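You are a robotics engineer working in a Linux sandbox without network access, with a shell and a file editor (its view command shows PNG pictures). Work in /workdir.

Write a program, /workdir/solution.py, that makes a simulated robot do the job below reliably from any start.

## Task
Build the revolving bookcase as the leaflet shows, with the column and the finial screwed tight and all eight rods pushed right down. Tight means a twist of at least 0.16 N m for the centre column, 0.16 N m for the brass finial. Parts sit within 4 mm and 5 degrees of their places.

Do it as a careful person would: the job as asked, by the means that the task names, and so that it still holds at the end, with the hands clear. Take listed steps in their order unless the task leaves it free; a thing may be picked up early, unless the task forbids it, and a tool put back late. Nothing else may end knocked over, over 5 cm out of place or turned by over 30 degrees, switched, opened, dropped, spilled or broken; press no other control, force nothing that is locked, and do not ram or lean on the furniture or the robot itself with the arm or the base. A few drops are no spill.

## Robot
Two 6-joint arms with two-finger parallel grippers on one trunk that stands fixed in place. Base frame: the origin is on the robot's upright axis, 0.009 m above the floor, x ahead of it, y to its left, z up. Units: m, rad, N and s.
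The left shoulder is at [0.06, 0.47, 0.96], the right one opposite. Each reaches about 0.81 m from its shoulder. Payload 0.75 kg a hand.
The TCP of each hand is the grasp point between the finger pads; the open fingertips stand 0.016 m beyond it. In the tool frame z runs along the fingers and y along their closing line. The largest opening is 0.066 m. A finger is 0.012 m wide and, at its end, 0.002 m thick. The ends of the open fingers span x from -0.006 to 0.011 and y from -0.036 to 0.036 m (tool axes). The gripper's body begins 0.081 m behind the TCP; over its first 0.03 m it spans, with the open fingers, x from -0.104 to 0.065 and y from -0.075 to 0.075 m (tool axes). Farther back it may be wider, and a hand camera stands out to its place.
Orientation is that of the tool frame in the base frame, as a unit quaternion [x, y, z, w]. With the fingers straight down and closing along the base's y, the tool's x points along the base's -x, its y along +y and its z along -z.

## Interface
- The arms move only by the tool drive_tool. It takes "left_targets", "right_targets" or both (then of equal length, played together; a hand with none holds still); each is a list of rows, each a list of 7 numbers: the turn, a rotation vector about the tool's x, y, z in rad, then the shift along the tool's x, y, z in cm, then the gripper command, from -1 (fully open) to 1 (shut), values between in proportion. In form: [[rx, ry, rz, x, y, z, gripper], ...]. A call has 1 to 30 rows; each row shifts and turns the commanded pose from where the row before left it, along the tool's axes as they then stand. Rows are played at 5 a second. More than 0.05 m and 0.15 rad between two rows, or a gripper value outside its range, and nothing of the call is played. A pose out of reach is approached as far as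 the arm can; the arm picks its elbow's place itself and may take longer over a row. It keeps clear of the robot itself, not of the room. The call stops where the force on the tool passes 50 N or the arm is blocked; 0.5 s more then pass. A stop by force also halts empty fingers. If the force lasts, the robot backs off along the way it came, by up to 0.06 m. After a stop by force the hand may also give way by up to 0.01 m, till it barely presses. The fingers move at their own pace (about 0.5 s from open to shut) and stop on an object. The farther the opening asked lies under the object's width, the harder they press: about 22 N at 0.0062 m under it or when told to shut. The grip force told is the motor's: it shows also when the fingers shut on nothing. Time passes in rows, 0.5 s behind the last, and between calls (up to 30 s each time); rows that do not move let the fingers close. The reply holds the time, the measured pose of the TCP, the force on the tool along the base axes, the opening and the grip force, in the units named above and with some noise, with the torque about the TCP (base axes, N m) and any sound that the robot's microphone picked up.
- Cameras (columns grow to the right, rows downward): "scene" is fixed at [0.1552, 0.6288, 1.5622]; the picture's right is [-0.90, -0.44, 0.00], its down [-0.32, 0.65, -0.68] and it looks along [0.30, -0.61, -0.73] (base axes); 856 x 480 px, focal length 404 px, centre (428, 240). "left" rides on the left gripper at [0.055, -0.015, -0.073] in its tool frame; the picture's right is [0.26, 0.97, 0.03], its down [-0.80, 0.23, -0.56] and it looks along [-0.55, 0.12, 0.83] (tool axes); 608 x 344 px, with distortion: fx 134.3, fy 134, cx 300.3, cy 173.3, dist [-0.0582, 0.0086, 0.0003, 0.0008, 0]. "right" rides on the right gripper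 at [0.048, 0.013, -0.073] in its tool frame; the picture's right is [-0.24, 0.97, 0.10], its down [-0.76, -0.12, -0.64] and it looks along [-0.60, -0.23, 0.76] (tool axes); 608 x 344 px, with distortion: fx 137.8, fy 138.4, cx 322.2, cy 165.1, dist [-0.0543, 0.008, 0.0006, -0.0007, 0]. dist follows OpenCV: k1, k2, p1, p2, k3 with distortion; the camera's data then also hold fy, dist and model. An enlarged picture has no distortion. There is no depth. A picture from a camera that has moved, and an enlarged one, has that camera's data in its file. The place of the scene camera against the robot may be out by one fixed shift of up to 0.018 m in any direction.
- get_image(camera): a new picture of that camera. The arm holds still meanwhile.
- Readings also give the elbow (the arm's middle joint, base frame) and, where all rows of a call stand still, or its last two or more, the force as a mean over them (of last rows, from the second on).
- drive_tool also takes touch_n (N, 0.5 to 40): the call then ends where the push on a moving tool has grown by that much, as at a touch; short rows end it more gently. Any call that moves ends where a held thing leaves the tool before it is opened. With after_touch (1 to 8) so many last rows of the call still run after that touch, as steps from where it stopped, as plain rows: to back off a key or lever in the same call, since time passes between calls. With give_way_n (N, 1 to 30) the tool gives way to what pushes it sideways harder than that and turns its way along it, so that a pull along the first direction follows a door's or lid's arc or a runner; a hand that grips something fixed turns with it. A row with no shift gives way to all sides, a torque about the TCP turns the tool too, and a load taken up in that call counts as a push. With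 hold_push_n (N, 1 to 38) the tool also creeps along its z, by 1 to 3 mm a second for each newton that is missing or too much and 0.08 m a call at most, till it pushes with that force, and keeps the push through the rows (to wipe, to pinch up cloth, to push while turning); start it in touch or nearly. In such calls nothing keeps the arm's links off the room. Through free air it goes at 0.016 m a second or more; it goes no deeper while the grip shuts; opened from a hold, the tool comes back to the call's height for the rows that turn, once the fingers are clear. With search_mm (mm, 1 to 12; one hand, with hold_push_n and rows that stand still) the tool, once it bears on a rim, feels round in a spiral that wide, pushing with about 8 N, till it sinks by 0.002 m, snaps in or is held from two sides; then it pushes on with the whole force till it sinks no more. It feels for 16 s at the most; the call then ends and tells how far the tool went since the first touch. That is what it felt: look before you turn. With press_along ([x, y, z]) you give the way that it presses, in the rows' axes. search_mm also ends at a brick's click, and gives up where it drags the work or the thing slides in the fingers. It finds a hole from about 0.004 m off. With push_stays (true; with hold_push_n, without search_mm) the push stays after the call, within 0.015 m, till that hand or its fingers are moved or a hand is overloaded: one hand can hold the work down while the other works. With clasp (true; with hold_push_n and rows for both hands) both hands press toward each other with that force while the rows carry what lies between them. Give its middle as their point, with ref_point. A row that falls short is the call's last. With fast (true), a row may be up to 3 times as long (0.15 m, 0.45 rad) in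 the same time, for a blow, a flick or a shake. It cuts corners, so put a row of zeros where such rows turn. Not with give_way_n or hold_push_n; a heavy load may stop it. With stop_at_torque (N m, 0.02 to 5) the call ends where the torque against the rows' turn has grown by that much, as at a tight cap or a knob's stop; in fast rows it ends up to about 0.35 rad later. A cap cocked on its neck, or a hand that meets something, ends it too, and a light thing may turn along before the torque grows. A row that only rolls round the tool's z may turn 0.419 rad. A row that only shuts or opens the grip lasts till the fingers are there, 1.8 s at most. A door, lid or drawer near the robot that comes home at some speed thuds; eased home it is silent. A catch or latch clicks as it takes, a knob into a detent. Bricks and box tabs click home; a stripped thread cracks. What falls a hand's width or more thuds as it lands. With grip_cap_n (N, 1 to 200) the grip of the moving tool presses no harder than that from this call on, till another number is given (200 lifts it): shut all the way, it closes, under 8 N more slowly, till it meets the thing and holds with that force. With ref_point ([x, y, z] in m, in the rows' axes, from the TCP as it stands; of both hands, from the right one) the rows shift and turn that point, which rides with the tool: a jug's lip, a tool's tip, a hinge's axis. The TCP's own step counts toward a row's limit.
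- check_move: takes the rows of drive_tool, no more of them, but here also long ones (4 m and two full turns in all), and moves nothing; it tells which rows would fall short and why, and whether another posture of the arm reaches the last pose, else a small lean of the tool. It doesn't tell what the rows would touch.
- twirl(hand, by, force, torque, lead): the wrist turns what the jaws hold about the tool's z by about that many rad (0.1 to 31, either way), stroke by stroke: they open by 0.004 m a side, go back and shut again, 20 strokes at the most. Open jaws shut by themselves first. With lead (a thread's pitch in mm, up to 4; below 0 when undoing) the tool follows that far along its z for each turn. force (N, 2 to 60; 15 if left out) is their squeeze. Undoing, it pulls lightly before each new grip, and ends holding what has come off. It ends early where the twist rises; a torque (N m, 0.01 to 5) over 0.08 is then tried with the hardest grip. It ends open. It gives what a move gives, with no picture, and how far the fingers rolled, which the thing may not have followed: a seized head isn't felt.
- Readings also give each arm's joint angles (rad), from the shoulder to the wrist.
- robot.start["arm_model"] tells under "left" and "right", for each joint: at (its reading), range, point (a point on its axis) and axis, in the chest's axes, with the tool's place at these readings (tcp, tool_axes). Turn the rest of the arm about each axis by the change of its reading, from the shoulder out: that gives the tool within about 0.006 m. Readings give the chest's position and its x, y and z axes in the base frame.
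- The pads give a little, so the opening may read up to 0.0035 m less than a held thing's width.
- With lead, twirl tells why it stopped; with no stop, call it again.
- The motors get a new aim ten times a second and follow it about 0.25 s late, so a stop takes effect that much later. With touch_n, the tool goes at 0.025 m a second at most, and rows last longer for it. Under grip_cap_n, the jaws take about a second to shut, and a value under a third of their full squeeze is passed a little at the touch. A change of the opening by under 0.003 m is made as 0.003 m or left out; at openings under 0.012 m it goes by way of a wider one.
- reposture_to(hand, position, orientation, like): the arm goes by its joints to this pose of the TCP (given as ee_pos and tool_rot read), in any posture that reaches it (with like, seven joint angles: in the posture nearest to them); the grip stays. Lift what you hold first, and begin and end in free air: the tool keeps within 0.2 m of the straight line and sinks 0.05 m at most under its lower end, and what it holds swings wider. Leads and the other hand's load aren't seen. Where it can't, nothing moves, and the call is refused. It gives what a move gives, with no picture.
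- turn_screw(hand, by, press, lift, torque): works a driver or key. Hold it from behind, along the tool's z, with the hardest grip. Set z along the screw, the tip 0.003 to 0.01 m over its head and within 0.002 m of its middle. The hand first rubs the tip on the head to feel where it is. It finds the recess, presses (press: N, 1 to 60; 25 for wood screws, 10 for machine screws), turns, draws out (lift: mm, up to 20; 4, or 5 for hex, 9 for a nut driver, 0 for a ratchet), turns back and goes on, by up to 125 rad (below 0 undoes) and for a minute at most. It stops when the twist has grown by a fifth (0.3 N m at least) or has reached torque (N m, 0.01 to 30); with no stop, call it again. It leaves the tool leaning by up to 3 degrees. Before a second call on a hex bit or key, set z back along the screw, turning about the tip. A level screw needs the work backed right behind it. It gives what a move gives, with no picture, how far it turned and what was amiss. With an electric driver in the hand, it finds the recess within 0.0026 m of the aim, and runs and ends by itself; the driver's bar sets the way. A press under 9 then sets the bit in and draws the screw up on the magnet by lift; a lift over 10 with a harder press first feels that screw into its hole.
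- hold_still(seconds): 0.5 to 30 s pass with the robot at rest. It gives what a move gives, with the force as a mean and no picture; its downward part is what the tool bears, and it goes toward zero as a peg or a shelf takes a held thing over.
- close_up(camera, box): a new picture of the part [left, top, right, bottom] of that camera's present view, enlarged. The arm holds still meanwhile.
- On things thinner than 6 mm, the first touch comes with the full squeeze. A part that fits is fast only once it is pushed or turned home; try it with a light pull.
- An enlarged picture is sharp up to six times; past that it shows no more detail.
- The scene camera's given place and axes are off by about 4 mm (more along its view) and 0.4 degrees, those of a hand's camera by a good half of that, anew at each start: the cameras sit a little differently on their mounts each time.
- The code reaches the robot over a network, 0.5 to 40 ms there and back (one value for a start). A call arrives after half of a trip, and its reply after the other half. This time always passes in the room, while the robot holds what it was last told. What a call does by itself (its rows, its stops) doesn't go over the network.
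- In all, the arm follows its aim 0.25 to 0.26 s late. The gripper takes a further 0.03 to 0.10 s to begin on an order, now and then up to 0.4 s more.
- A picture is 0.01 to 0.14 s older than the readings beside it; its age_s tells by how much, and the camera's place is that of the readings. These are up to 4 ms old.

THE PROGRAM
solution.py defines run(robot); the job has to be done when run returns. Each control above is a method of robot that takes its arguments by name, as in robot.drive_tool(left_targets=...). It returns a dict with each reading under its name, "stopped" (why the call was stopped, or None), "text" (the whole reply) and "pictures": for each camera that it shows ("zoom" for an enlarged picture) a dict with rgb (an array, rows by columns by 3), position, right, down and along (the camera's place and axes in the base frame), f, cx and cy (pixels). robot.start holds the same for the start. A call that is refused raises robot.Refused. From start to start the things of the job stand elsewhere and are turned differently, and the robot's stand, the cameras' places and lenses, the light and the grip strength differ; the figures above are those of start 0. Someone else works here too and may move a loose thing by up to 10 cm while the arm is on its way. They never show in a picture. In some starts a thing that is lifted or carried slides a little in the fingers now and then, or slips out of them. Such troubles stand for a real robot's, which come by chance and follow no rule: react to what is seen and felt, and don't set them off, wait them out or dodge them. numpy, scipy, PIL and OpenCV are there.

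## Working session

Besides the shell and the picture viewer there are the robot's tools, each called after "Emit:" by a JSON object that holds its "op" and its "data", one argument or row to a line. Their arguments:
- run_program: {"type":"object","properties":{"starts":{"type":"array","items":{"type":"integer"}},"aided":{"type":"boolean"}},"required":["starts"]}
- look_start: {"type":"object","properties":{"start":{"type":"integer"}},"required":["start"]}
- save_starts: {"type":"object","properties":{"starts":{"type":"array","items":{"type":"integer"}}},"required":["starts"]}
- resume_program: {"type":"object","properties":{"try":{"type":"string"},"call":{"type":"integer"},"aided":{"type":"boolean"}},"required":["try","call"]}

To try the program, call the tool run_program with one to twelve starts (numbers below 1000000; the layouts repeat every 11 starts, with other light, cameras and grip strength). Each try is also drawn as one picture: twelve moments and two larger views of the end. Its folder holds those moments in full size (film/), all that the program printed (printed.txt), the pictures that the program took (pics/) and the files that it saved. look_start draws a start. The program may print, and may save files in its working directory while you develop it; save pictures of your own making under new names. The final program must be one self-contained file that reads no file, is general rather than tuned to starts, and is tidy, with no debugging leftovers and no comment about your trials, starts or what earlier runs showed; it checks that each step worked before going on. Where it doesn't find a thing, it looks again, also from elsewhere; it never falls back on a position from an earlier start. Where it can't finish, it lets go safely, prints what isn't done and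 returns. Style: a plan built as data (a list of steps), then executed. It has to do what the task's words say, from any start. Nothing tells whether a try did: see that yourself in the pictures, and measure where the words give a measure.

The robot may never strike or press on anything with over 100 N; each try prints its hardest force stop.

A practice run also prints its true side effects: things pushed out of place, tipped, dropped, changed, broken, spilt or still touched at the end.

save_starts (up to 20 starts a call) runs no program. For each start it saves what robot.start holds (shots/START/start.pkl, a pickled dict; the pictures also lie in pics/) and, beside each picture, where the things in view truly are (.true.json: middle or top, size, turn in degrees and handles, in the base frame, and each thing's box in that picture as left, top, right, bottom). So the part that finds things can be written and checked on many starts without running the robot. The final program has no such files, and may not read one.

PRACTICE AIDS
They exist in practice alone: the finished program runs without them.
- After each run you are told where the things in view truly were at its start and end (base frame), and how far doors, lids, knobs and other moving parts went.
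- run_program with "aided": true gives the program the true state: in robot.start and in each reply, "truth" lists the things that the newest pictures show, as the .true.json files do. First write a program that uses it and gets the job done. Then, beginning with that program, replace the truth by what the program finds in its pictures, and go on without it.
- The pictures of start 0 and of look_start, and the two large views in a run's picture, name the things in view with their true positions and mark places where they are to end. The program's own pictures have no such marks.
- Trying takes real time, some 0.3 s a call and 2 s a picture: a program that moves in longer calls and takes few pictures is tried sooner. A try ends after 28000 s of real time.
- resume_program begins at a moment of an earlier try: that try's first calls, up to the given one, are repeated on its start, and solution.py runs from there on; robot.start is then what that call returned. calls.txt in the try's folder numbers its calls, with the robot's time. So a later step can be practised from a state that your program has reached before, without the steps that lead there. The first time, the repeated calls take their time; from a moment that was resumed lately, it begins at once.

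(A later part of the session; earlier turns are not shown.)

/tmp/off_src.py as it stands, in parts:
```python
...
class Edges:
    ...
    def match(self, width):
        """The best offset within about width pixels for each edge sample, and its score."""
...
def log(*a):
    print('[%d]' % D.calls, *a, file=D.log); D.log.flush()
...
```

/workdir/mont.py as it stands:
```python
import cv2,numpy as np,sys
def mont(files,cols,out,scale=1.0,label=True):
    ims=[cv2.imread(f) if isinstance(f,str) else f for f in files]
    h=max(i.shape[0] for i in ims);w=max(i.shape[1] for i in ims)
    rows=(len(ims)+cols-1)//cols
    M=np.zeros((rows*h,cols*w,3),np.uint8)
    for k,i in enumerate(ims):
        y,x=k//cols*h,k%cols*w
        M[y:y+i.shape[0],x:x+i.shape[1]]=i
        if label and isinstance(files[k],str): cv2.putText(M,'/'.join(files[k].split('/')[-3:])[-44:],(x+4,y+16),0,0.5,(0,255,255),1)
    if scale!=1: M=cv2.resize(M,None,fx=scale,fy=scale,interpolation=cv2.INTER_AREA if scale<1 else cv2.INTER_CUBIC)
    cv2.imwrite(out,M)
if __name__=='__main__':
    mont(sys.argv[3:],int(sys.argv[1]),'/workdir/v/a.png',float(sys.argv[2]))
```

```bash
cd /workdir && cat src/c_vision.py src/d_kin.py; cat z_dev.py 2>/dev/null || cat */z_dev.py | head -150
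```

```text
# ---------------------------------------------------------------- pictures and edges

def ramp(value, zero, one):
    return np.clip((value - zero) / (one - zero), 0, 1)


def tones(rgb):
    """Log brightness, redness (red over green) and yellowness (green over blue)."""
    logs = np.log(rgb + np.float32(8))
    return np.log(rgb.mean(-1) + np.float32(8)), logs[..., 0] - logs[..., 1], logs[..., 1] - logs[..., 2]


def likeness(material, bright, red, yellow):
    """How well tones suit a material, from 0 to 1."""
    if material == RED:
        return ramp(red, 0.1, 0.24) * ramp(red - 0.8 * yellow, -0.06, 0.08)
    if material == OAK:
        return ramp(red + yellow, 0.2, 0.42) * ramp(red - yellow, 0.3, 0.12)
    if material == BRASS:
        return ramp(yellow, 0.22, 0.5) * ramp(yellow - red, 0.08, 0.3)
    if material == POLISHED:
        return ramp(red + yellow, 0.1, 0.35)
    if material == PINE:
        return ramp(red + yellow, 0.15, 0.32) * ramp(red - yellow, 0.12, 0.0)
    if material == IRON:
        return ramp(red, 0.12, 0.04) * ramp(yellow, 0.35, 0.2)
    return ramp(np.abs(red) + np.abs(yellow), 0.6, 0.3) if material == STEEL else 0.8


def colour_cast(rgb):
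    """The gains that make the picture's greyish parts grey."""
    pixels = cv2.resize(rgb, None, fx=0.25, fy=0.25, interpolation=cv2.INTER_AREA).reshape(-1, 3).astype(np.float32)
    bright, red, yellow = tones(pixels)
    usable = (bright > np.log(40)) & (bright < np.log(190))
    centre = np.zeros(2)
    for width in (0.25, 0.15, 0.1, 0.07):
        near = usable & (np.hypot(red - centre[0], yellow - centre[1]) < width)
        if near.sum() > 50:
            centre = np.array([np.median(red[near]), np.median(yellow[near])])
    return np.exp([-centre[0], 0, centre[1]]).astype(np.float32)


class View:
    """An undistorted picture and the estimated pose of its camera."""

    def __init__(self, picture, camera):
        self.rgb = cv2.GaussianBlur(picture["rgb"].astype(np.float32), (0, 0), 0.7) * camera.gains
        self.f, self.centre = float(picture["f"]), np.array([picture["cx"], picture["cy"]], float) - 0.5
        self.size = np.array(self.rgb.shape[1::-1])
        self.frame, self.camera = camera.frame, camera
        self.blurred = {1: self.rgb}

    def project(self, points):
        local = apply(inverse(self.frame), points)
        return self.f * local[..., :2] / np.maximum(local[..., 2:], 1e-3) + self.centre

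    def rays(self, pixels):
        flat = (np.asarray(pixels, float) - self.centre) / self.f
        return unit(np.concatenate([flat, np.ones_like(flat[..., :1])], -1) @ self.frame[:3, :3].T)

    def on_level(self, pixels, height):
        rays = self.rays(pixels)
        return self.frame[:3, 3] + rays * (height - self.frame[2, 3]) / np.minimum(rays[..., 2:], -1e-3)

    def shows(self, pixels, margin=2):
        return ((pixels > margin) & (pixels < self.size - 1 - margin)).all(-1)

    def sample(self, pixels, coarse=1):
        if coarse not in self.blurred:
            self.blurred[coarse] = cv2.GaussianBlur(self.rgb, (0, 0), 0.55 * coarse)
        grid = pixels.reshape(len(pixels), -1, 2).astype(np.float32)
        out = cv2.remap(self.blurred[coarse], grid, None, cv2.INTER_LINEAR, borderMode=cv2.BORDER_REPLICATE)
        return out.reshape(*pixels.shape[:-1], 3)


def cast_rays(eye, rays, bodies):
    """The distance and the material at which each ray first meets one of the bodies."""
    reach, material = np.full(len(rays), np.inf), np.full(len(rays), -1)
    for body in bodies:
        middle, radius = body.ball()
        if not (np.linalg.norm(np.cross(rays, middle - eye), axis=1) < radius).any():
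            continue
        local_eye, local_rays = body.local(eye), rays @ body.frame[:3, :3] / (body.size * MM)
        for shape in body.shapes:
            distance, found = shape.hit(local_eye, local_rays)
            material = np.where(distance < reach, found, material)
            reach = np.minimum(reach, distance)
    return reach, material


class Edges:
    """The edges of a body that a view should show, and how well the picture bears them out nearby."""

    def __init__(self, view, body, others, spacing=6.0):
        eye = view.frame[:3, 3]
        corners = body.corners()
        distance = max(norm(corners.mean(0) - eye), 0.05)
        step = min(spacing * distance / view.f, np.ptp(corners, axis=0).max() / 12) / MM
        shapes = body.shapes + MARKS.get(body.kind, [])
        rows = np.concatenate([np.zeros((0, 11))] + [row for shape in shapes for row in shape.edges(body.local(eye), step)])
        rows = rows[view.shows(view.project(body.at(rows[:, :3])), 4)]
        points = body.at(rows[:, :3])
        pixels = view.project(points)
        along = unit(view.project(body.at(rows[:, :3] + 0.1 * rows[:, 3:6])) - pixels)
        across = along[:, ::-1] * [1, -1]
        outward = view.project(body.at(rows[:, :3] + 0.1 * rows[:, 6:9])) - pixels
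        across *= np.where((across * outward).sum(1) < 0, -1, 1)[:, None]
        depth = np.linalg.norm(points - eye, axis=1)
        beside = view.rays(pixels + 2 * across)
        own, behind = cast_rays(eye, beside, [body])
        foreign, backdrop = cast_rays(eye, beside, others)
        front = np.minimum(cast_rays(eye, unit(points - eye), [body])[0] + 4 * MM,
                           cast_rays(eye, view.rays(pixels - 2 * across), others)[0])
        backdrop = np.where(own < foreign, behind, backdrop)
        kind = np.select([rows[:, 9] != OUTLINE, backdrop == rows[:, 10], np.isin([backdrop, rows[:, 10]], WOODS).all(0)],
                         [rows[:, 9], CREASE, OVERLAP], OUTLINE)
        seen = (front > depth - 2 * MM) & (foreign > depth - 3 * MM - 6 * depth / view.f)
        self.view = view
        self.points, self.pixels, self.across = points[seen], pixels[seen], across[seen]
        self.kind, self.material = kind[seen].astype(int), rows[seen, 10]

    def __len__(self):
        return len(self.points)

    def thinned(self, count):
        """A few of the edge samples, spread over the outline."""
        rows = np.flatnonzero(self.kind == self.kind.min())
        rows = rows[np.linspace(0, len(rows) - 1, count).astype(int)]
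        few = copy.copy(self)
        few.points, few.across, few.kind, few.material = self.points[rows], self.across[rows], self.kind[rows], self.material[rows]
        return few

    def jacobian(self, origin):
        """Pixels that each edge moves outward per shift, turn about the origin and growth of the body."""
        local = apply(inverse(self.view.frame), self.points)
        slope = np.c_[self.across, -(self.across * local[:, :2]).sum(1) / local[:, 2]] * self.view.f / local[:, 2:]
        slope, lever = slope @ self.view.frame[:3, :3].T, self.points - origin
        return np.c_[slope, np.cross(lever, slope), (lever * slope).sum(1)]

    def contrast(self, inner, outer):
        """Scores from 0 to 1 how well pairs of tones, in one row for each edge sample, suit the two sides of its edge."""
        score = np.zeros(inner.shape[1:], np.float32)
        for material in np.unique(self.material):
            rows = self.material == material
            within, beyond, kind = inner[:, rows], outer[:, rows], self.kind[rows, None]
            shade, redder, yellower = within - beyond
            tint = np.hypot(redder, 0.7 * yellower)
            if material == IRON:
                outline = 0.6 * np.maximum(-shade, 0.4 * shade) + 1.5 * tint
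            elif material in (STEEL, POLISHED, GLARE):
                outline = np.hypot(0.6 * shade, tint)
            else:
                outline = np.hypot(0.2 * shade, tint) * (1 - 0.7 * likeness(material, *beyond))
            strength = np.choose(kind, [outline, np.hypot(0.35 * shade, tint), np.hypot(0.8 * shade, tint), 0.4 * np.maximum(shade, 0)])
            score[rows] = likeness(material, *within) * strength ** 2 / (strength ** 2 + 0.13 ** 2)
        return score

    def scan(self, reach):
        """Scores every offset, up to reach pixels across each edge, as the edge's true place."""
        coarse = int(np.clip(np.ceil(reach / 28), 1, 6))
        half = int(np.ceil(reach / coarse))
        offsets = np.arange(-half - 3, half + 4) * coarse
        along = self.across[:, ::-1] * [1, -1]
        line = self.pixels[:, None] + offsets[:, None] * self.across[:, None]
        strips = self.view.sample(line[:, None] + (np.array([-1.5, 0, 1.5]) * coarse)[:, None, None] * along[:, None, None], coarse)
        rgb = strips.mean(1)
        tone, middle = np.array(tones(rgb)), np.s_[:, 3:-3]
        score = self.contrast(tone[..., 1:-5], tone[..., 5:-1])
        slope = np.linalg.norm(rgb[:, 2:] - rgb[:, :-2], axis=-1)
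        sideways = np.linalg.norm(strips[:, 2] - strips[:, 0], axis=-1)[middle] / 1.5
        score *= ramp(sideways / (slope[:, 2:-2] + 3), 1.0, 0.5) * self.view.shows(line[middle])
        self.offsets, self.score, self.slope, self.coarse = offsets[3:-3], score, slope[:, 1:-1], coarse

    def match(self, width):
        """The best offset within about width pixels for each edge sample, and its score."""
        before, here, after = self.slope[:, :-2], self.slope[:, 1:-1], self.slope[:, 2:]
        score = self.score * ((here >= before) & (here >= after))
        best = (score * np.exp(-0.5 * (self.offsets / width) ** 2)).argmax(1)
        pick = np.arange(len(best)), best
        bend = np.minimum(before[pick] + after[pick] - 2 * here[pick], -1e-6)
        return self.offsets[best] + self.coarse * np.clip(0.5 * (before[pick] - after[pick]) / bend, -0.5, 0.5), score[pick]


class Fit:
    """Fits a body to a view, within the given covariance of its shift, turn and growth against the camera."""

    def __init__(self, view, body, others, covariance):
        self.view, self.body, self.others = view, body, others
        values, vectors = np.linalg.eigh(covariance)
        self.root = vectors * np.sqrt(np.maximum(values, 1e-14))
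        self.guess = np.zeros(7)
        self.information, self.gradient = np.zeros((7, 7)), np.zeros(7)
        self.support, self.count = 0.0, 0
        spread = self.search()
        if spread:
            for width in np.geomspace(max(spread, 2.5), 1.5, 4) + body.play * view.f / norm(body.place - view.frame[:3, 3]):
                self.refine(width)
        self.found = self.placed()
        self.surprise = norm(self.guess)

    def placed(self):
        step = self.root @ self.guess
        return self.body.twin(nudged(self.body.frame, step[:6]), step[6])

    def search(self):
        """Narrows down the pose by sampling; returns the pixels of doubt that are left, or 0 if nothing shows."""
        edges = Edges(self.view, self.body, self.others, 9.0)
        if len(edges) < 6:
            return 0
        moves = edges.jacobian(self.body.place) @ self.root
        doubt = np.percentile(np.linalg.norm(moves, axis=1), 90)
        edges.scan(np.clip(3.5 * doubt, 6, 160))
        random = np.random.default_rng(0)
        mean, root = np.zeros(7), 1.3 * np.eye(7)
        for blur in np.geomspace(max(0.5 * doubt, 1.5), max(0.06 * doubt, 1.2), 6) / edges.coarse:
            score = cv2.GaussianBlur(cv2.dilate(edges.score, np.ones((1, int(blur) * 2 + 1))), (int(blur) * 4 + 3, 1), 0.7 * blur)
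            trials = mean + random.standard_normal((500, 7)) @ root.T
            index = np.rint((moves @ trials.T - edges.offsets[0]) / edges.coarse).astype(int)
            total = np.take_along_axis(score, index.clip(0, score.shape[1] - 1), 1).mean(0) - 0.004 * (trials ** 2).sum(1)
            best = trials[np.argsort(-total)[:40]]
            mean, root = best[:20].mean(0), np.linalg.cholesky(1.3 * np.cov(best.T) + 1e-6 * np.eye(7))
        self.guess = best[0]
        return max(0.12 * doubt, 2.0)

    def refine(self, width):
        body = self.placed()
        edges = Edges(self.view, body, self.others)
        self.count = len(edges)
        if not self.count:
            self.support = 0.0
            return
        edges.scan(2.5 * width)
        offsets, score = edges.match(width)
        jacobian = edges.jacobian(body.place)
        moves, step = jacobian @ self.root, np.zeros(7)
        trust = np.where((edges.kind == CREASE) | (edges.material == STEEL), 0.3, 1.0)
        for _ in range(4):
            weight = trust * score / (1 + ((offsets - moves @ step) / (0.6 * width)) ** 2) ** 2
            step = np.linalg.solve(moves.T @ (moves * weight[:, None]) + np.eye(7), moves.T @ (weight * offsets) - self.guess)
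        self.guess = self.guess + step
        rest = offsets - moves @ step
        self.information, self.gradient = jacobian.T @ (jacobian * weight[:, None]), jacobian.T @ (weight * rest)
        slack = 1.0 + (0.25 * MM + body.play) * self.view.f / norm(edges.points.mean(0) - self.view.frame[:3, 3])
        self.support = np.average((np.abs(rest) < slack) * ramp(score, 0.1, 0.35), weights=trust)


def sweep(view, body, others, reach, step):
    """Slides a body level, up to reach each way, and returns the best score and the pose that gets it."""
    middle, radius = body.ball()
    zoom = view.f / norm(middle - view.frame[:3, 3])
    edges = Edges(view, body, [], 0.5 * radius * zoom)
    if len(edges) < 10:
        return 0.0, body.frame
    edges.material[edges.material == POLISHED] = BRASS
    ticks = np.arange(-reach, reach, step)
    shifts = np.stack(np.meshgrid(ticks, ticks, [0]), -1).reshape(-1, 3)
    for some, keep in ((edges.thinned(16), 60), (edges, 12)):
        pixels = view.project(some.points[:, None] + shifts)
        across = max(0.7 * step * zoom, 1.5) * some.across[:, None]
        inner, outer = (np.array(tones(view.sample(pixels + side * across))) for side in (-1, 1))
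        score = np.average(some.contrast(inner, outer) * view.shows(pixels), 0, np.where(some.kind < CREASE, 1, 0.1))
        best = np.argsort(-score)[:keep]
        shifts, score = shifts[best], score[best]
    for other in others:
        score *= other.distance(middle + shifts) > 3 * MM
    return score.max(), shifted(body.frame, shifts[score.argmax()])


# ---------------------------------------------------------------- arm kinematics

UPPER_ARM, FOREARM, HAND_LENGTH, ELBOW_BEND = 0.30585, 0.3, 0.1998, 0.196
POINTING_DOWN = np.diag([-1.0, 1.0, -1.0])
TOOL_AT_ZERO = turn(-EY * np.pi / 2) @ POINTING_DOWN
JOINT_RANGE = np.array([[-2.4, -1.2, 0.42, -2.6, 0.3, -2.9], [2.4, 1.17, 2.6, 2.6, 2.14, 2.9]])


def rotations(axis, angles):
    """Rotation matrices about the x, y or z axis (0, 1, 2) for an array of angles."""
    out = np.zeros(np.shape(angles) + (3, 3))
    i, j = (axis + 1) % 3, (axis + 2) % 3
    out[..., axis, axis] = 1
    out[..., i, i] = out[..., j, j] = np.cos(angles)
    out[..., j, i] = np.sin(angles)
    out[..., i, j] = -np.sin(angles)
    return out


def attitude(towards, lean=0.0, roll=0.0):
    """Tool axes with the fingers pointing down, leaned towards a bearing and then rolled."""
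    return rotations(2, towards) @ rotations(1, -np.asarray(lean)) @ POINTING_DOWN @ rotations(2, roll)


class Linkage(Node):
    """An arm's geometry. Its corrections are six joint offsets and a shift and turn of its base."""

    def __init__(self, shoulder):
        super().__init__(np.eye(4))
        self.base, self.zero, self.joints = pose(shoulder), np.zeros(6), np.zeros(6)

    def chain(self, joints):
        """Elbows, joint axes and tool poses for an array of joint readings."""
        q = np.moveaxis(joints + self.zero, -1, 0)
        waist = self.base[:3, :3] @ rotations(2, q[0])
        fore = waist @ rotations(1, q[1] + q[2] - np.pi / 2)
        hand = fore @ rotations(0, q[3]) @ rotations(1, q[4])
        elbow = self.base[:3, 3] + UPPER_ARM * (waist @ rotations(1, q[1] + ELBOW_BEND))[..., 2]
        tool = np.zeros(q.shape[1:] + (4, 4))
        tool[..., :3, :3] = hand @ rotations(0, q[5]) @ TOOL_AT_ZERO
        tool[..., :3, 3] = elbow + FOREARM * fore[..., 0] + HAND_LENGTH * hand[..., 0]
        tool[..., 3, 3] = 1
        return elbow, np.stack([waist[..., 2], waist[..., 1], waist[..., 1], fore[..., 0], hand[..., 1], hand[..., 0]], -2), tool

    def forward(self, joints):
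        return self.chain(joints)[2]

    def solve(self, tool):
        """Joint readings for an array of tool poses; not a number where out of reach."""
        tool = inverse(self.base) @ tool
        x, y, z = np.moveaxis(tool[..., :3, 3] - HAND_LENGTH * tool[..., :3, 2], -1, 0)
        square = x * x + y * y + z * z
        with np.errstate(invalid="ignore"):
            lift = np.arccos((UPPER_ARM ** 2 + square - FOREARM ** 2) / (2 * UPPER_ARM * np.sqrt(square)))
            elbow = np.pi + ELBOW_BEND - np.arccos((UPPER_ARM ** 2 + FOREARM ** 2 - square) / (2 * UPPER_ARM * FOREARM))
        waist, shoulder = np.arctan2(y, x), np.arctan2(np.hypot(x, y), z) - lift - ELBOW_BEND
        fore = rotations(2, waist) @ rotations(1, shoulder + elbow - np.pi / 2)
        m = np.swapaxes(fore, -1, -2) @ tool[..., :3, :3] @ TOOL_AT_ZERO.T
        return np.stack([waist, shoulder, elbow, np.arctan2(m[..., 1, 0], -m[..., 2, 0]),
                         np.arccos(np.clip(m[..., 0, 0], -1, 1)), np.arctan2(m[..., 0, 1], m[..., 0, 2])], -1) - self.zero

    def jacobian(self, joints, point):
        elbow, axes, tool = self.chain(joints)
        pivots = np.array([self.base[:3, 3]] * 2 + [elbow] + [apply(tool, -HAND_LENGTH * EZ)] * 3)
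        return np.vstack([np.cross(axes, point - pivots).T, axes.T])

    def read(self, joints):
        self.joints, self.offset = joints, self.forward(joints)

    def motions(self, point):
        return np.hstack([self.jacobian(self.joints, point), twists(self.base, point)])

    def correct(self, step):
        self.zero = self.zero + step[:6]
        self.base = self.base @ pose(step[6:9], turn(step[9:]))
        self.read(self.joints)


# ================================================================ development only
import pickle, time, traceback, os, base64, zlib, io
np.set_printoptions(precision=1, suppress=True, linewidth=220, legacy='1.25')
class D: setbacks = 0; calls = 0; t = 0; log = None; data = []; view = None; im = None; last = None; hist = []; quiet = None
def log(*a):
    print('[%d]' % D.calls, *a, file=D.log); D.log.flush()
class Pk(pickle.Pickler):
    def persistent_id(s, o):
        if isinstance(o, type) and globals().get(o.__name__) is o and o.__name__ not in ('Rotation', 'ConvexHull'): return o.__name__
        if type(o) is list:
            for k, v in SHAPES.items():
                if v is o: return 'SHAPES[%r]' % k
class Upk(pickle.Unpickler):
    def persistent_load(s, n): return eval(n)
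def checkpoint(i, job):
    with open('ck%04d.pkl' % D.calls, 'wb') as f: Pk(f).dump((i, D.calls, job))
def mm(v): return np.round(np.asarray(v) * 1000, 1)
class Proxy:
    def __getattr__(s, n):
        if n.startswith('__'): raise AttributeError(n)
        f = getattr(D.robot, n)
        if n in ('start', 'Refused'): return f
        def g(**k):
            D.calls += 1
            r = f(**k); D.t = r.get('time', D.t)
            if n not in ('close_up', 'get_image'):
                D.last = r
                std = ('ee_pos', 'tool_rot', 'ft_force', 'mean force', 'wrist_torque', 'gripper_width', 'grasp_force', 'joint angles', '_elbow', 'chest', 'joints allow', 'time:')
                x = [l for l in r['text'].split('\n') if l and not any(q in l for q in std)]
                if x or n != 'drive_tool': log('  !', n, {a: b for a, b in k.items() if 'targets' not in a}, x)
            return r
        return g
def wrapm(cls, name, before=None, after=None):
    f = getattr(cls, name)
    def g(s, *a, **k):
        c = before(s, *a, **k) if before else None
        r = f(s, *a, **k)
        if after: after(s, r, c, *a, **k)
        return r
    setattr(cls, name, g)
def _obs(s, r, c, view, part, leeway=None):
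    if view is None: return log('   obs', part.kind, 'out of sight')
    d = gap(part.frame, c)
    with open('obs.pkl', 'ab') as f: Pk(f).dump(dict(n=D.calls, k=view.k, cam=view.camera.name, gains=view.camera.gains, frame=view.frame, f=view.f, part=part.twin(part.frame), on=getattr(part.parent, 'kind', 'table' if part.parent is s.table else 'hand'), cov=s.belief.sighting(part, view.camera)[1], r=r, screens=[(b.kind, b.frame.astype('f4'), b.size) for b in s.screens(view.camera, part)]))
    log('   obs', view.camera.name, part.kind, 'hidden' if r is None else '%.2f' % r, ' '.join('(%.2f n%d s%.1f)' % x for x in D.hist), mm(d[:3]), d[3:] / DEG)
    if D.view is not view: D.view, D.im = view, np.clip(view.rgb, 0, 255).astype(np.uint8)[:, :, ::-1].copy()
    e = Edges(view, part, s.screens(view.camera, part), 7)
    for p, kd in zip(e.pixels, e.kind):
        cv2.circle(D.im, tuple(int(x) for x in np.round(p * 16)), 14, [(0, 255, 0), (0, 255, 160), (255, 255, 0), (255, 0, 255)][int(kd)] if (r or 0) >= TRUSTED else (0, 0, 255), -1, cv2.LINE_AA, 4)
    cv2.putText(D.im, str(D.calls), (4, 18), 0, 0.6, (0, 255, 255), 2)
    cv2.imwrite('o%04d.jpg' % D.calls, D.im, [1, 85])
D.k = 0
wrapm(View, '__init__', lambda s, *a: (setattr(s, 'k', D.k), setattr(D, 'k', D.k + 1)))
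def _pre(s, view, part, leeway=None):
    D.hist = []; return part.frame.copy()
wrapm(Scene, 'observe', _pre, _obs)
wrapm(Scene, 'fit', None, lambda s, r, c, *a: D.hist.append((r.support, r.count, r.surprise)))
wrapm(Scene, 'search', None, lambda s, r, c, b, *a, **k: log(' search', b.kind, r and ('%.2f' % r.support, mm(r.found.place), round(r.found.yaw / DEG), round(tilt(r.found.frame) / DEG), round(r.found.size, 3))))
wrapm(Arm, 'send', lambda s, *a, **k: s.aim.copy(), lambda s, r, c, *a, **k: D.data.append(dict(n=D.calls, h=s.name, before=c, aim=s.aim.copy(), q=s.joints.copy(), f=s.force, tq=D.last[s.name + '_wrist_torque'], w=s.width, load=s.load and s.load.kind)))
wrapm(Arm, 'glide', None, lambda s, r, c, goal, *a, **k: D.quiet is None and log('  glide', s.name, mm(goal[:3, 3]), 'miss', mm(s.miss(goal, s.load and s.load.place)), gap(goal, s.tool.frame)[3:] / DEG, 'F', s.force, 'w', mm(s.width), '' if k.get('free', True) else 'contact'))
wrapm(Arm, 'trim', lambda *a, **k: D.calls, lambda s, r, c, rider, target, *a, **k: log('  trim', D.calls - c, 'off', mm(rider.place - target)))
wrapm(Arm, 'sink', lambda s, *a, **k: (setattr(D, 'quiet', []), s.push), lambda s, r, c, goal, *a, **k: (log('  sink', r, k, 'miss', mm(s.miss(goal, s.load and s.load.place)), 'push %.0f' % c[1], [round(x) for x in D.quiet], 'F', s.force), setattr(D, 'quiet', None)))
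wrapm(Arm, 'follow', None, lambda s, *a, **k: D.quiet is not None and D.quiet.append(s.push))
wrapm(Arm, 'jaws', lambda s, *a, **k: s.tool.place, lambda s, r, c, *a, **k: log('  jaws', s.name, mm(s.width), 'moved', mm(s.tool.place - c), 'F', s.force))
wrapm(Pilot, 'travel', lambda *a, **k: time.process_time(), lambda s, r, c, arm, goal, *a, **k: log(' travel', arm.name, mm(goal[:3, 3]), 'miss', mm(arm.miss(goal)), 'q', np.round(arm.joints / DEG), 'cpu %.1f' % (time.process_time() - c)))
wrapm(Hands, 'seize', lambda s, part, r: log(' take', part.kind, mm(part.place), r.arm.name, round(r.cost, 2), 'dir', np.round(100 * r.hold[:3, 2]), mm(r.hold[:3, 3])))
wrapm(Hands, 'revolve', lambda s, parts, a: log(' revolve %.0f' % (a / DEG)))
wrapm(Arm, 'press', lambda s, *a, **k: s.tool.place, lambda s, r, c, *a, **k: log('  press', np.array(a), 'moved', mm(s.tool.place - c), 'F', s.force, 'twist', s.torque[2]))
wrapm(Arm, 'yields', lambda s: s.force, lambda s, r, c: r and log('  YIELDS', c))
wrapm(Hands, 'release', lambda s, move, goal, *a: log('  release at', mm(move.arm.load.place - goal.place), 'tilt %.1f' % (tilt(move.arm.load.frame) / DEG)))
wrapm(Hands, 'examine', None, lambda s, r, c, p: log('  examined', p.kind, mm(p.offset[:3, 3] / p.size), 'tilt %.1f' % (tilt(p.frame) / DEG)))
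def upgrade(job):
    job.__dict__.setdefault('wanted', None)
    for a in job.scene.arms: a.__dict__.setdefault('torque', np.zeros(3))
    if not hasattr(job.hands, 'posts'):
        job.hands.posts = {}; job.hands.focus = None if job.hands.site is None else (job.hands.site + np.outer([0.06, 0.22], EZ), job.scene.parts)
def state(job):
    log('STATE size %.4f table %.1f' % (job.belief.size, 1000 * job.scene.height), 'site', job.site is not None and mm(job.site))
    for p in job.scene.parts:
        log('  part', p.kind, mm(p.place), 'yaw %.1f tilt %.1f' % (p.yaw / DEG, tilt(p.frame) / DEG), 'on', getattr(p.parent, 'kind', '-'), mm(p.offset[:3, 3] / job.belief.size))
def traced(i, step):
    def act(job, *a):
        log('STEP', i, step.title, 't %.0f cpu %.0f' % (D.t, time.process_time())); D.job = job
        checkpoint(i, job)
        try: return step.action(job, *a)
        except Setback as e:
            log('SETBACK', e, ' <- '.join(f.name for f in traceback.extract_tb(e.__traceback__)[::-1] if f.name != 'g'))
            checkpoint(i, job)
            D.setbacks += 1
            if D.setbacks > STRICT: raise RuntimeError(str(e))
            raise
    return step._replace(action=act)
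_run, _Job = run, Job
def run(robot):
    global PLAN
    D.robot, D.log, first = robot, open('log.txt', 'w'), 0
    if RESUME:
        first, D.calls, job = Upk(io.BytesIO(zlib.decompress(base64.b64decode(RESUME)))).load()
        Job.__init__ = lambda s, r: s.__dict__.update(job.__dict__)
        D.job = job; upgrade(job)
    if FIRST: first = FIRST
    if 'extra' in globals() or LAST < 99: Job.stand_down = lambda s: 0
    PLAN = [traced(i, s) for i, s in enumerate(PLAN)][first:LAST]
    try:
        _run(Proxy())
        if 'extra' in globals(): extra(D.job)
    except Exception as e:
        log(traceback.format_exc()); print('FAILED', repr(e))
    finally:
        checkpoint(first + len(PLAN), D.job) if not os.path.exists('ck%04d.pkl' % D.calls) else 0
        state(D.job); pickle.dump(D.data, open('data.pkl', 'wb')); log('END t %.0f cpu %.0f' % (D.t, time.process_time()))
wrapm(Hands, 'right', lambda s, part: (lambda r: log(' right', mm(part.place), r.arm.name, round(r.cost, 2), 'dir', np.round(100 * (part.frame @ r.hold)[:3, 2]), mm(r.hold[:3, 3]), 'q', np.round(r.arm.linkage.solve(part.frame @ r.hold) / DEG)))(s.flank(part)))
wrapm(Hands, 'gauge', None, lambda s, r, c, p: log('  gauged', p.kind, mm(p.offset[:3, 3] / p.size), 'tilt %.1f' % (tilt(p.offset) / DEG)))
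wrapm(Hands, 'shortfall', None, lambda s, r, c, *a: log('  shortfall', mm(r)))
wrapm(Hands, 'review', None, lambda s, r, c, *a: len(s.boards) > 1 and log('  skew %.1f' % (D.job.skew / DEG)))
```

```bash
cd /workdir && cat l.sh o.sh; for s in 103 106 110; do echo == $s; grep -n "SETBACK" runs/029_start$s/log.txt | cut -c1-170; done
```

```text
#!/bin/bash
# l.sh RUNDIR FROM TO [grep -E pattern]
awk -v a=$2 -v b=$3 '/^\[/{n=substr($1,2)+0; if(n>=a&&n<=b&&$2!="part"&&$2!="Traceback")print}' runs/$1/log.txt | grep -E "${4:-.}" | sed -E 's/ +/ /g; s/\[ /[/g; s/ \]/]/g; s/-0\.([] ])/0\1/g; s/\.([] ])/\1/g; s/ \[0 0 0\]//g; s/([^0-9])0\.([0-9])/\1.\2/g' | sed -E 's/([0-9])\.\./\1./g' | cut -c1-170
#!/bin/bash
# o.sh RUNDIR COLS SCALE n n n...
d=runs/$1; c=$2; s=$3; shift 3; rm -f v/a.png
python3 mont.py $c $s $(for n in "$@"; do printf "$d/o%04d.jpg " $n; done)
== 103
790:[942] SETBACK the pictures do not show how the partition sits gauge <- straighten <- act
1841:[2171] SETBACK the pictures do not show how the partition sits gauge <- straighten <- check_all <- act
1882:[2206] SETBACK the pictures do not show how the partition sits gauge <- straighten <- check_all <- act
1925:[2250] SETBACK the pictures do not show how the partition sits gauge <- straighten <- check_all <- act
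1964:[2289] SETBACK the pictures do not show how the partition sits gauge <- straighten <- check_all <- act
== 106
662:[778] SETBACK stopped in row 7 (right hand): the held thing left the tool; the commanded pose is now the measured one send <- follow <- travel <- bring <- stack <- st
724:[868] SETBACK a pose is out of reach follow <- glide <- settle <- lower <- stack <- stack_board <- act
1051:[1264] SETBACK stopped in row 11 (right hand): the held thing left the tool; the commanded pose is now the measured one send <- follow <- glide <- settle <- take <- 
1732:[2086] SETBACK the pictures do not show how the partition sits gauge <- straighten <- check_all <- act
1760:[2115] SETBACK the pictures do not show how the partition sits gauge <- straighten <- check_all <- act
1790:[2144] SETBACK the pictures do not show how the partition sits gauge <- straighten <- check_all <- act
== 110
207:[233] SETBACK the ring is not where it was confirm <- seize <- take <- fetch <- fetch_for <- stack <- act
1797:[2178] SETBACK the pictures do not show how the partition sits gauge <- straighten <- check_all <- act
```

```bash
cd /workdir && ./l.sh 029_start103 905 965 'obs|gauged|travel|SETB|STEP'; ./l.sh 029_start110 2150 2200 'obs|gauged|travel|SETB|STEP'
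```

```text
[905] travel right [404.5 -108.7 906.8] miss [.2 2.1 6.4] q [30 28 94 56 59 72] cpu .0
[906] obs right shelf .77 (.77 n156 s1.1) [-.2 -.1 0]
[915] obs scene shelf .68 (.68 n349 s.9) (.69 n348 s.8) [.2 .3 0] [0 0 .6]
[915] obs left shelf .81 (.81 n150 s1.0) [0 .1 0]
[916] obs right partition .69 (.69 n48 s.2) [0 -.1 0] [-.1 0 0]
[917] obs scene partition .99 (.99 n242 s1.6) [0 -.1 -.6] [.1 0 -.1]
[917] gauged partition [25.4 -44.8 6.1] tilt .2
[918] obs left partition .99 (.99 n122 s1.0) [.2 .2 -.5] [.3 -.1 -.2]
[919] obs scene partition .99 (.99 n143 s.5) [.1 0 0] [-.1 0 0]
[919] gauged partition [-26.1 45 6.5] tilt .1
[920] obs right partition .56 (.56 n117 s1.1) [-1.2 2.9 0]
[921] obs scene partition .63 (.63 n195 s3.4) [.2 .1 .6] [-1.7 -.6 0]
[922] obs left partition hidden (.00 n0 s.0)
[925] travel right [414.8 -99.1 1025.6] miss [-1.9 2.1 1.1] q [38 30 56 21 89 -83] cpu .0
[926] obs right partition .36 (.36 n136 s2.2)
[928] travel right [378.1 -333.6 901.3] miss [1.4 -.7 -2.3] q [-6 31 114 64 94 -117] cpu .0
[930] travel left [265.6 24.1 1123.8] miss [2.9 1.8 6.4] q [-76 20 55 26 92 -32] cpu .0
[931] obs left partition .12 (.12 n97 s.8)
[933] travel left [455.5 362.2 927] miss [3.6 .9 6] q [9 41 91 -62 105 123] cpu .0
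[935] travel right [399.4 -113 1018.7] miss [3.3 -.7 5] q [38 20 75 23 74 -80] cpu .0
[936] obs right partition .33 (.33 n172 s1.9)
[938] travel right [394.7 -359 866.8] miss [-1.3 -3.4 -1.5] q [-9 41 106 62 98 -132] cpu .0
[941] travel left [206.8 -15.7 1056.1] miss [.1 1.8 9.6] q [-90 30 59 48 93 -73] cpu .0
[942] obs left partition .18 (.18 n90 s3.6)
[942] SETBACK the pictures do not show how the partition sits gauge <- straighten <- act
[947] obs scene shelf .72 (.72 n425 s.7) (.72 n425 s.6) [0 -.1 0] [0 0 .1]
[947] obs right shelf .77 (.77 n135 s1.3) [.2 -.1 0]
[949] obs scene shelf .71 (.71 n425 s.6) (.71 n425 s.5) [-.2 .1 0]
[949] obs left shelf .65 (.65 n60 s1.0) (.67 n59 s.9) [-.1 -.1 0] [0 0 .1]
[949] STEP 12 partitions upright t 1460 cpu 55
[950] obs right partition .93 (.93 n97 s.6) [-.2 -.2 .4] [-.2 0 0]
[951] obs scene partition .99 (.99 n242 s1.3) [0 -.1 0] [.1 0 -.1]
[951] gauged partition [25.7 -45 6.6] tilt .3
[952] obs left partition .96 (.96 n54 s.5) [0 0 .9]
[953] obs scene partition .97 (.97 n139 s.5) [0 -.1 -.1]
[953] gauged partition [-26 45.1 7.4] tilt .1
[954] obs right partition .61 (.61 n103 s.9) [0 0 -.1] [.9 -2.2 .1]
[955] obs scene partition .94 (.94 n188 s2.6) [.1 -.5 -1] [1.5 0 0]
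[955] gauged partition [44.9 25.7 6.1] tilt .5
[956] obs left partition 1.00 (1.00 n126 s.5) [0 -.2 -.1] [-.2 .2 .1]
[956] gauged partition [-44.8 -24.9 7.2] tilt 4.4
[959] travel left [452.6 346.2 934.8] miss [-.9 3 7.2] q [7 40 91 -63 104 118] cpu .0
[961] travel right [381.7 -21.7 972.1] miss [-1.3 2.2 8] q [53 41 46 4 88 -54] cpu .0
[962] obs right partition .96 (.96 n150 s2.0) [-.3 0 .4] [.1 0 .3]
[964] obs right partition .93 (.93 n146 s1.1) [0 .1 .2] [.1 0 .1]
[2150] obs right partition hidden (.00 n0 s.0)
[2152] travel left [390.1 248 897.1] miss [1.2 2.1 -.7] q [-3 33 114 -79 88 117] cpu .0
[2153] obs left partition .93 (.93 n104 s1.7) [.2 .1 .2] [-2.1 -4.2 -.2]
[2153] gauged partition [24.8 -45.4 6.7] tilt 4.7
[2154] obs left partition .91 (.91 n14 s.5) [0 0 -.8] [.7 -.3 0]
[2155] obs scene partition hidden (.00 n0 s.0)
[2156] obs right partition .91 (.91 n77 s1.8) [.7 .1 .3] [-.5 .2 -.1]
[2158] travel left [96.7 109.3 1032.4] miss [3.8 1.7 8] q [-110 -6 118 52 74 -82] cpu .0
[2159] obs left partition .99 (.99 n62 s.7) [-.1 0 0] [-.3 0 0]
[2159] gauged partition [44.4 25.9 6.5] tilt .2
[2160] obs right partition .79 (.79 n141 s1.8) [-.2 -.3 .7] [-.6 .2 -.5]
[2160] gauged partition [-25.7 43.9 7.3] tilt .5
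[2161] obs left partition hidden (.00 n0 s.0)
[2162] obs scene partition hidden (.00 n0 s.0)
[2163] obs right partition .90 (.90 n89 s2.0) [1 -.2 -.1] [-1.7 1.1 0]
[2165] travel left [450.2 189.5 901.9] miss [-1.9 .5 7] q [-10 40 94 -80 85 101] cpu .0
[2166] obs left partition .97 (.97 n65 s1.7) [-.3 .1 -.3] [-1.9 .5 .1]
[2167] travel left [290.8 419.4 931.4] miss [2.1 1.4 -2.2] q [31 20 132 -53 101 137] cpu .0
[2169] travel right [408 -28.3 1027.9] miss [1.2 -.4 9.7] q [43 36 48 27 84 -73] cpu .0
[2170] obs right partition .91 (.91 n64 s.5) [-.1 0 0] [-.2 .1 0]
[2172] travel right [386.8 -331.8 961.2] miss [-2.5 -1.4 -1.6] q [-5 29 102 63 107 -108] cpu .0
[2173] travel left [461.4 267.6 938] miss [2.3 -2.3 8] q [0 33 96 -70 89 104] cpu .0
[2174] obs left partition .98 (.98 n114 s1.7) [0 .1 .3] [.5 -.2 .1]
[2175] travel left [200.2 296.9 1138.7] miss [4.8 -.2 -1.4] q [-5 -45 124 -51 89 44] cpu .0
[2177] travel right [266.8 -100.6 1045.1] miss [3.9 .1 6.8] q [65 -11 117 -17 31 -5] cpu .0
[2178] obs right partition hidden (.88 n8 s.4)
[2178] SETBACK the pictures do not show how the partition sits gauge <- straighten <- check_all <- act
[2180] obs scene shelf .74 (.74 n446 s.4) (.68 n479 s1.2) [-.2 -.2 0] [0 0 .1]
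[2180] obs right shelf .38 (.38 n50 s.7) (.36 n53 s.4)
[2182] obs scene top .94 (.94 n372 s1.3) [-.2 -.1 0]
[2182] obs right top .81 (.81 n183 s1.1) [.1 .3 0] [0 0 .1]
[2187] obs scene shelf .73 (.73 n457 s.3) (.68 n478 s.4) [0 -.2 0]
[2187] obs left shelf .78 (.78 n240 s.6) [.1 .1 0]
[2189] obs scene top .97 (.97 n388 s1.4) [-.1 -.1 0] [0 0 -.1]
[2189] obs left top .82 (.82 n253 s1.6) [-.1 .1 0]
[2189] STEP 23 everything in its place t 3151 cpu 103
[2190] obs left partition .98 (.98 n121 s.9) [-.4 0 0] [-.4 -.2 0]
[2191] obs scene partition hidden (.00 n0 s.0)
[2192] obs right partition hidden (.00 n0 s.0)
[2193] travel right [343.9 -306.2 953.5] miss [-.3 -2.8 .1] q [-2 22 117 68 99 -114] cpu .0
[2194] travel left [442.4 323.6 943.8] miss [-.4 .5 6.9] q [5 35 91 -61 102 134] cpu .0
[2195] obs left partition 1.00 (1.00 n119 s1.3) [.4 -.4 -.4] [.3 .2 .1]
[2195] gauged partition [24.8 -45 6.6] tilt 4.7
[2196] obs left partition .81 (.81 n42 s.5) [.2 -.2 .6] [-.3 .2 0]
[2197] obs scene partition hidden (.00 n0 s.0)
[2198] obs right partition .97 (.97 n76 s.9) [.3 .1 -.1] [.1 -.2 0]
[2198] gauged partition [44 25.9 7.1] tilt .2
[2199] obs right partition .89 (.89 n164 s1.2) [.2 -.1 -.8] [.7 .1 -.1]
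[2199] gauged partition [-26 44 6.5] tilt .3
[2200] obs left partition 1.00 (1.00 n112 s.6) [0 .1 .9] [.9 -.4 0]
```

```bash
cd /workdir && ./o.sh 029_start103 2 1.0 920 921 954 926
```

```text
(no output)
```

View /workdir/v/a.png

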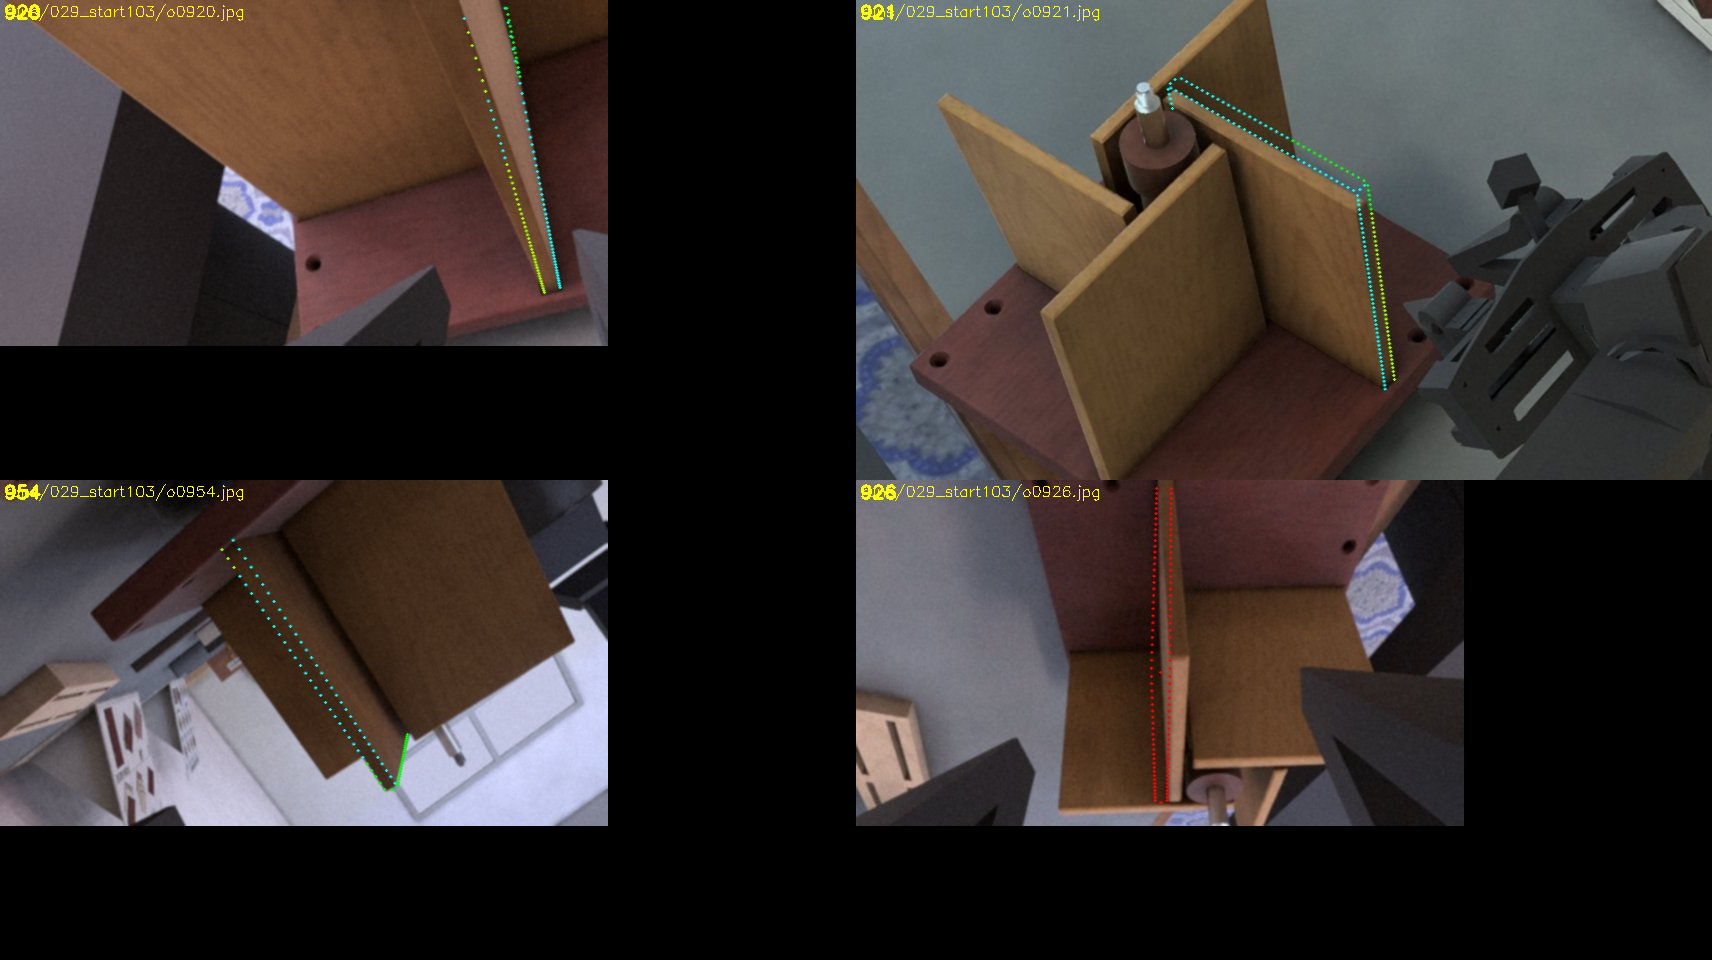

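```bash
cd /workdir && cat > st.py <<'E'
import re,sys,glob,collections,numpy as np
d=collections.defaultdict(list)
for f in glob.glob('runs/%s_start*/log.txt'%sys.argv[1]):
    for l in open(f):
        m=re.match(r'\[\d+\]\s+obs (\w+) (\w+) ([\d.]+) .*\[(.*)\] \[(.*)\]',l)
        if m: d[m[2],'scene' if m[1]=='scene' else 'hand'].append((float(m[3]),np.abs(np.array(m[5].split(),float)).max()))
b=[0,.54,.6,.65,.7,.75,.8,.9,1.01]
print(b)
for k in sorted(d):
    a=np.array(d[k]); print(k,np.histogram(a[:,0],np.array(b)+.001)[0],' big turns',np.histogram(a[a[:,1]>2,0],np.array(b)+.001)[0])
E
python3 st.py 029; ./l.sh 029_start110 222 240;  grep -n SETB runs/029_start10[02]/log.txt | cut -c1-200
```

```text
[0, 0.54, 0.6, 0.65, 0.7, 0.75, 0.8, 0.9, 1.01]
('column', 'hand') [10 20 17 15 33 52 72 26]  big turns [0 0 0 0 0 0 0 0]
('column', 'scene') [ 0  2  2  2  3  6 47 25]  big turns [0 0 0 0 0 0 0 0]
('finial', 'hand') [  0   0   0   0   5  10  70 101]  big turns [0 0 0 0 0 1 0 0]
('finial', 'scene') [ 0  0  0  0  0  1 22 39]  big turns [0 0 0 0 0 0 0 0]
('foot', 'hand') [ 36  13  14  12  10  20 105 115]  big turns [0 0 0 0 0 0 0 0]
('foot', 'scene') [ 2  2  1  3  3  4 16 47]  big turns [0 0 0 0 0 0 0 0]
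('partition', 'hand') [ 30  12  12  31  41  87 308 338]  big turns [ 0  4  3  2  3  4 25 14]
('partition', 'scene') [ 15   1   6   4   4  10  49 233]  big turns [0 0 0 2 2 0 3 8]
('rack', 'hand') [21  1  1 17 15 23 20  1]  big turns [0 0 0 0 0 0 0 0]
('rack', 'scene') [ 3  2  2  0 13  0  5  0]  big turns [0 0 0 0 0 0 0 0]
('ring', 'hand') [25  1  3 11 24 31 39 13]  big turns [0 0 0 0 0 0 1 0]
('ring', 'scene') [ 1  0  2  1  3  5 36 18]  big turns [0 0 0 0 0 0 0 0]
('rod', 'hand') [ 30  21  20  24  55  66 369 481]  big turns [ 0  1  0  2  0  0  2 16]
('rod', 'scene') [  7   0   3   2   9   7  50 275]  big turns [0 0 1 0 0 0 2 6]
('shelf', 'hand') [ 59  42  65  99 134 129 304 158]  big turns [0 0 0 0 0 1 6 1]
('shelf', 'scene') [  8  21  43  45 119 107 299  41]  big turns [0 0 2 2 5 5 8 1]
('stand', 'hand') [ 1  0  1  4  4 10 38 42]  big turns [0 0 0 0 0 0 0 0]
('stand', 'scene') [ 0  0  0  0  0  2 13  9]  big turns [0 0 0 0 0 0 0 0]
('top', 'hand') [ 40  10  15  21  56  85 234 220]  big turns [0 1 0 0 3 0 1 0]
('top', 'scene') [  0   0   0   0   8  28 153 231]  big turns [0 0 0 0 1 4 4 3]
[224] jaws right 44.5 moved [.7 -1.6 -3] F [2 3.7 -.7]
[225] glide right [343.4 30.9 848.6] miss [.9 3.3 6.8] [1.2 .5 0] F [-.2 -.4 -2] w 44.5 
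[226] obs right foot .95 (.95 n242 s.9) [.5 -.4 0]
[226] STEP 5 ring on the spindle t 392 cpu 21
[226] take ring [272 -76.6 730.3] right .92 dir [9 15 -98] [.3 .6 19.2]
[227] travel left [205.4 315.8 1084.5] miss [2.4 -2.3 2.2] q [5 -60 144 -55 76 52] cpu .0
[228] travel right [272.3 -76 799.5] miss [-1.1 -3.1 -1.3] q [62 28 103 1 38 3] cpu .0
[229] obs right ring .79 (.79 n150 s.9)
[230] glide right [272.3 -76 784.4] miss [-.2 1 -1.7] [-.3 .3 0] F [.5 .8 1.2] w 64.4 
[231] obs right ring .00 (.00 n160 s.0) (.00 n160 s.0)
[232] obs scene ring .00 (.00 n74 s.0) (.00 n74 s.0)
[233] obs left ring .00 (.00 n54 s.0) (.00 n54 s.0)
[233] SETBACK the ring is not where it was confirm <- seize <- take <- fetch <- fetch_for <- stack <- act
[235] obs scene foot .90 (.90 n174 s.4) [-.1 0 0]
[235] obs right foot .68 (.68 n204 s.3) (.68 n204 s.3) [.1 .1 0]
[237] jaws right 64.4 moved F [-.3 -.5 -.3]
[238] glide right [271.8 -78.4 835.6] miss [2 1.6 1.3] [.5 -.5 -.1] F [0 -.4 -2.2] w 64.4 
[240] obs scene foot .90 (.90 n194 s.5) [-.1 0 0]
[240] obs left foot .86 (.86 n221 s1.1) [-.2 -.1 -.2]
runs/029_start100/log.txt:1429:[1747] SETBACK the finial is not where it was confirm <- seize <- take <- fetch <- fetch_for <- screw <- act
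runs/029_start102/log.txt:180:[199] SETBACK the ring is not where it was confirm <- seize <- take <- fetch <- fetch_for <- stack <- act
runs/029_start102/log.txt:255:[291] SETBACK stopped in row 5 (left hand): the held thing left the tool; the commanded pose is now the measured one send <- follow <- travel <- bring <- stack <- stack_b
runs/029_start102/log.txt:478:[587] SETBACK stopped in row 15 (left hand): the held thing left the tool; the commanded pose is now the measured one send <- press <- wind <- tighten <- screw <- act
runs/029_start102/log.txt:866:[1061] SETBACK the rod is not as it was in the fingers sight <- shortfall <- insert_rod <- act
runs/029_start102/log.txt:894:[1091] SETBACK the rod is not as it was in the fingers sight <- shortfall <- plunge <- insert_rod <- act
runs/029_start102/log.txt:917:[1111] SETBACK the rod is not as it was in the fingers sight <- plunge <- insert_rod <- act
runs/029_start102/log.txt:940:[1131] SETBACK the rod is not as it was in the fingers sight <- plunge <- insert_rod <- act
runs/029_start102/log.txt:964:[1152] SETBACK the rod is not as it was in the fingers sight <- plunge <- insert_rod <- act
runs/029_start102/log.txt:1013:[1205] SETBACK the rod is not as it was in the fingers sight <- shortfall <- plunge <- insert_rod <- act
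```

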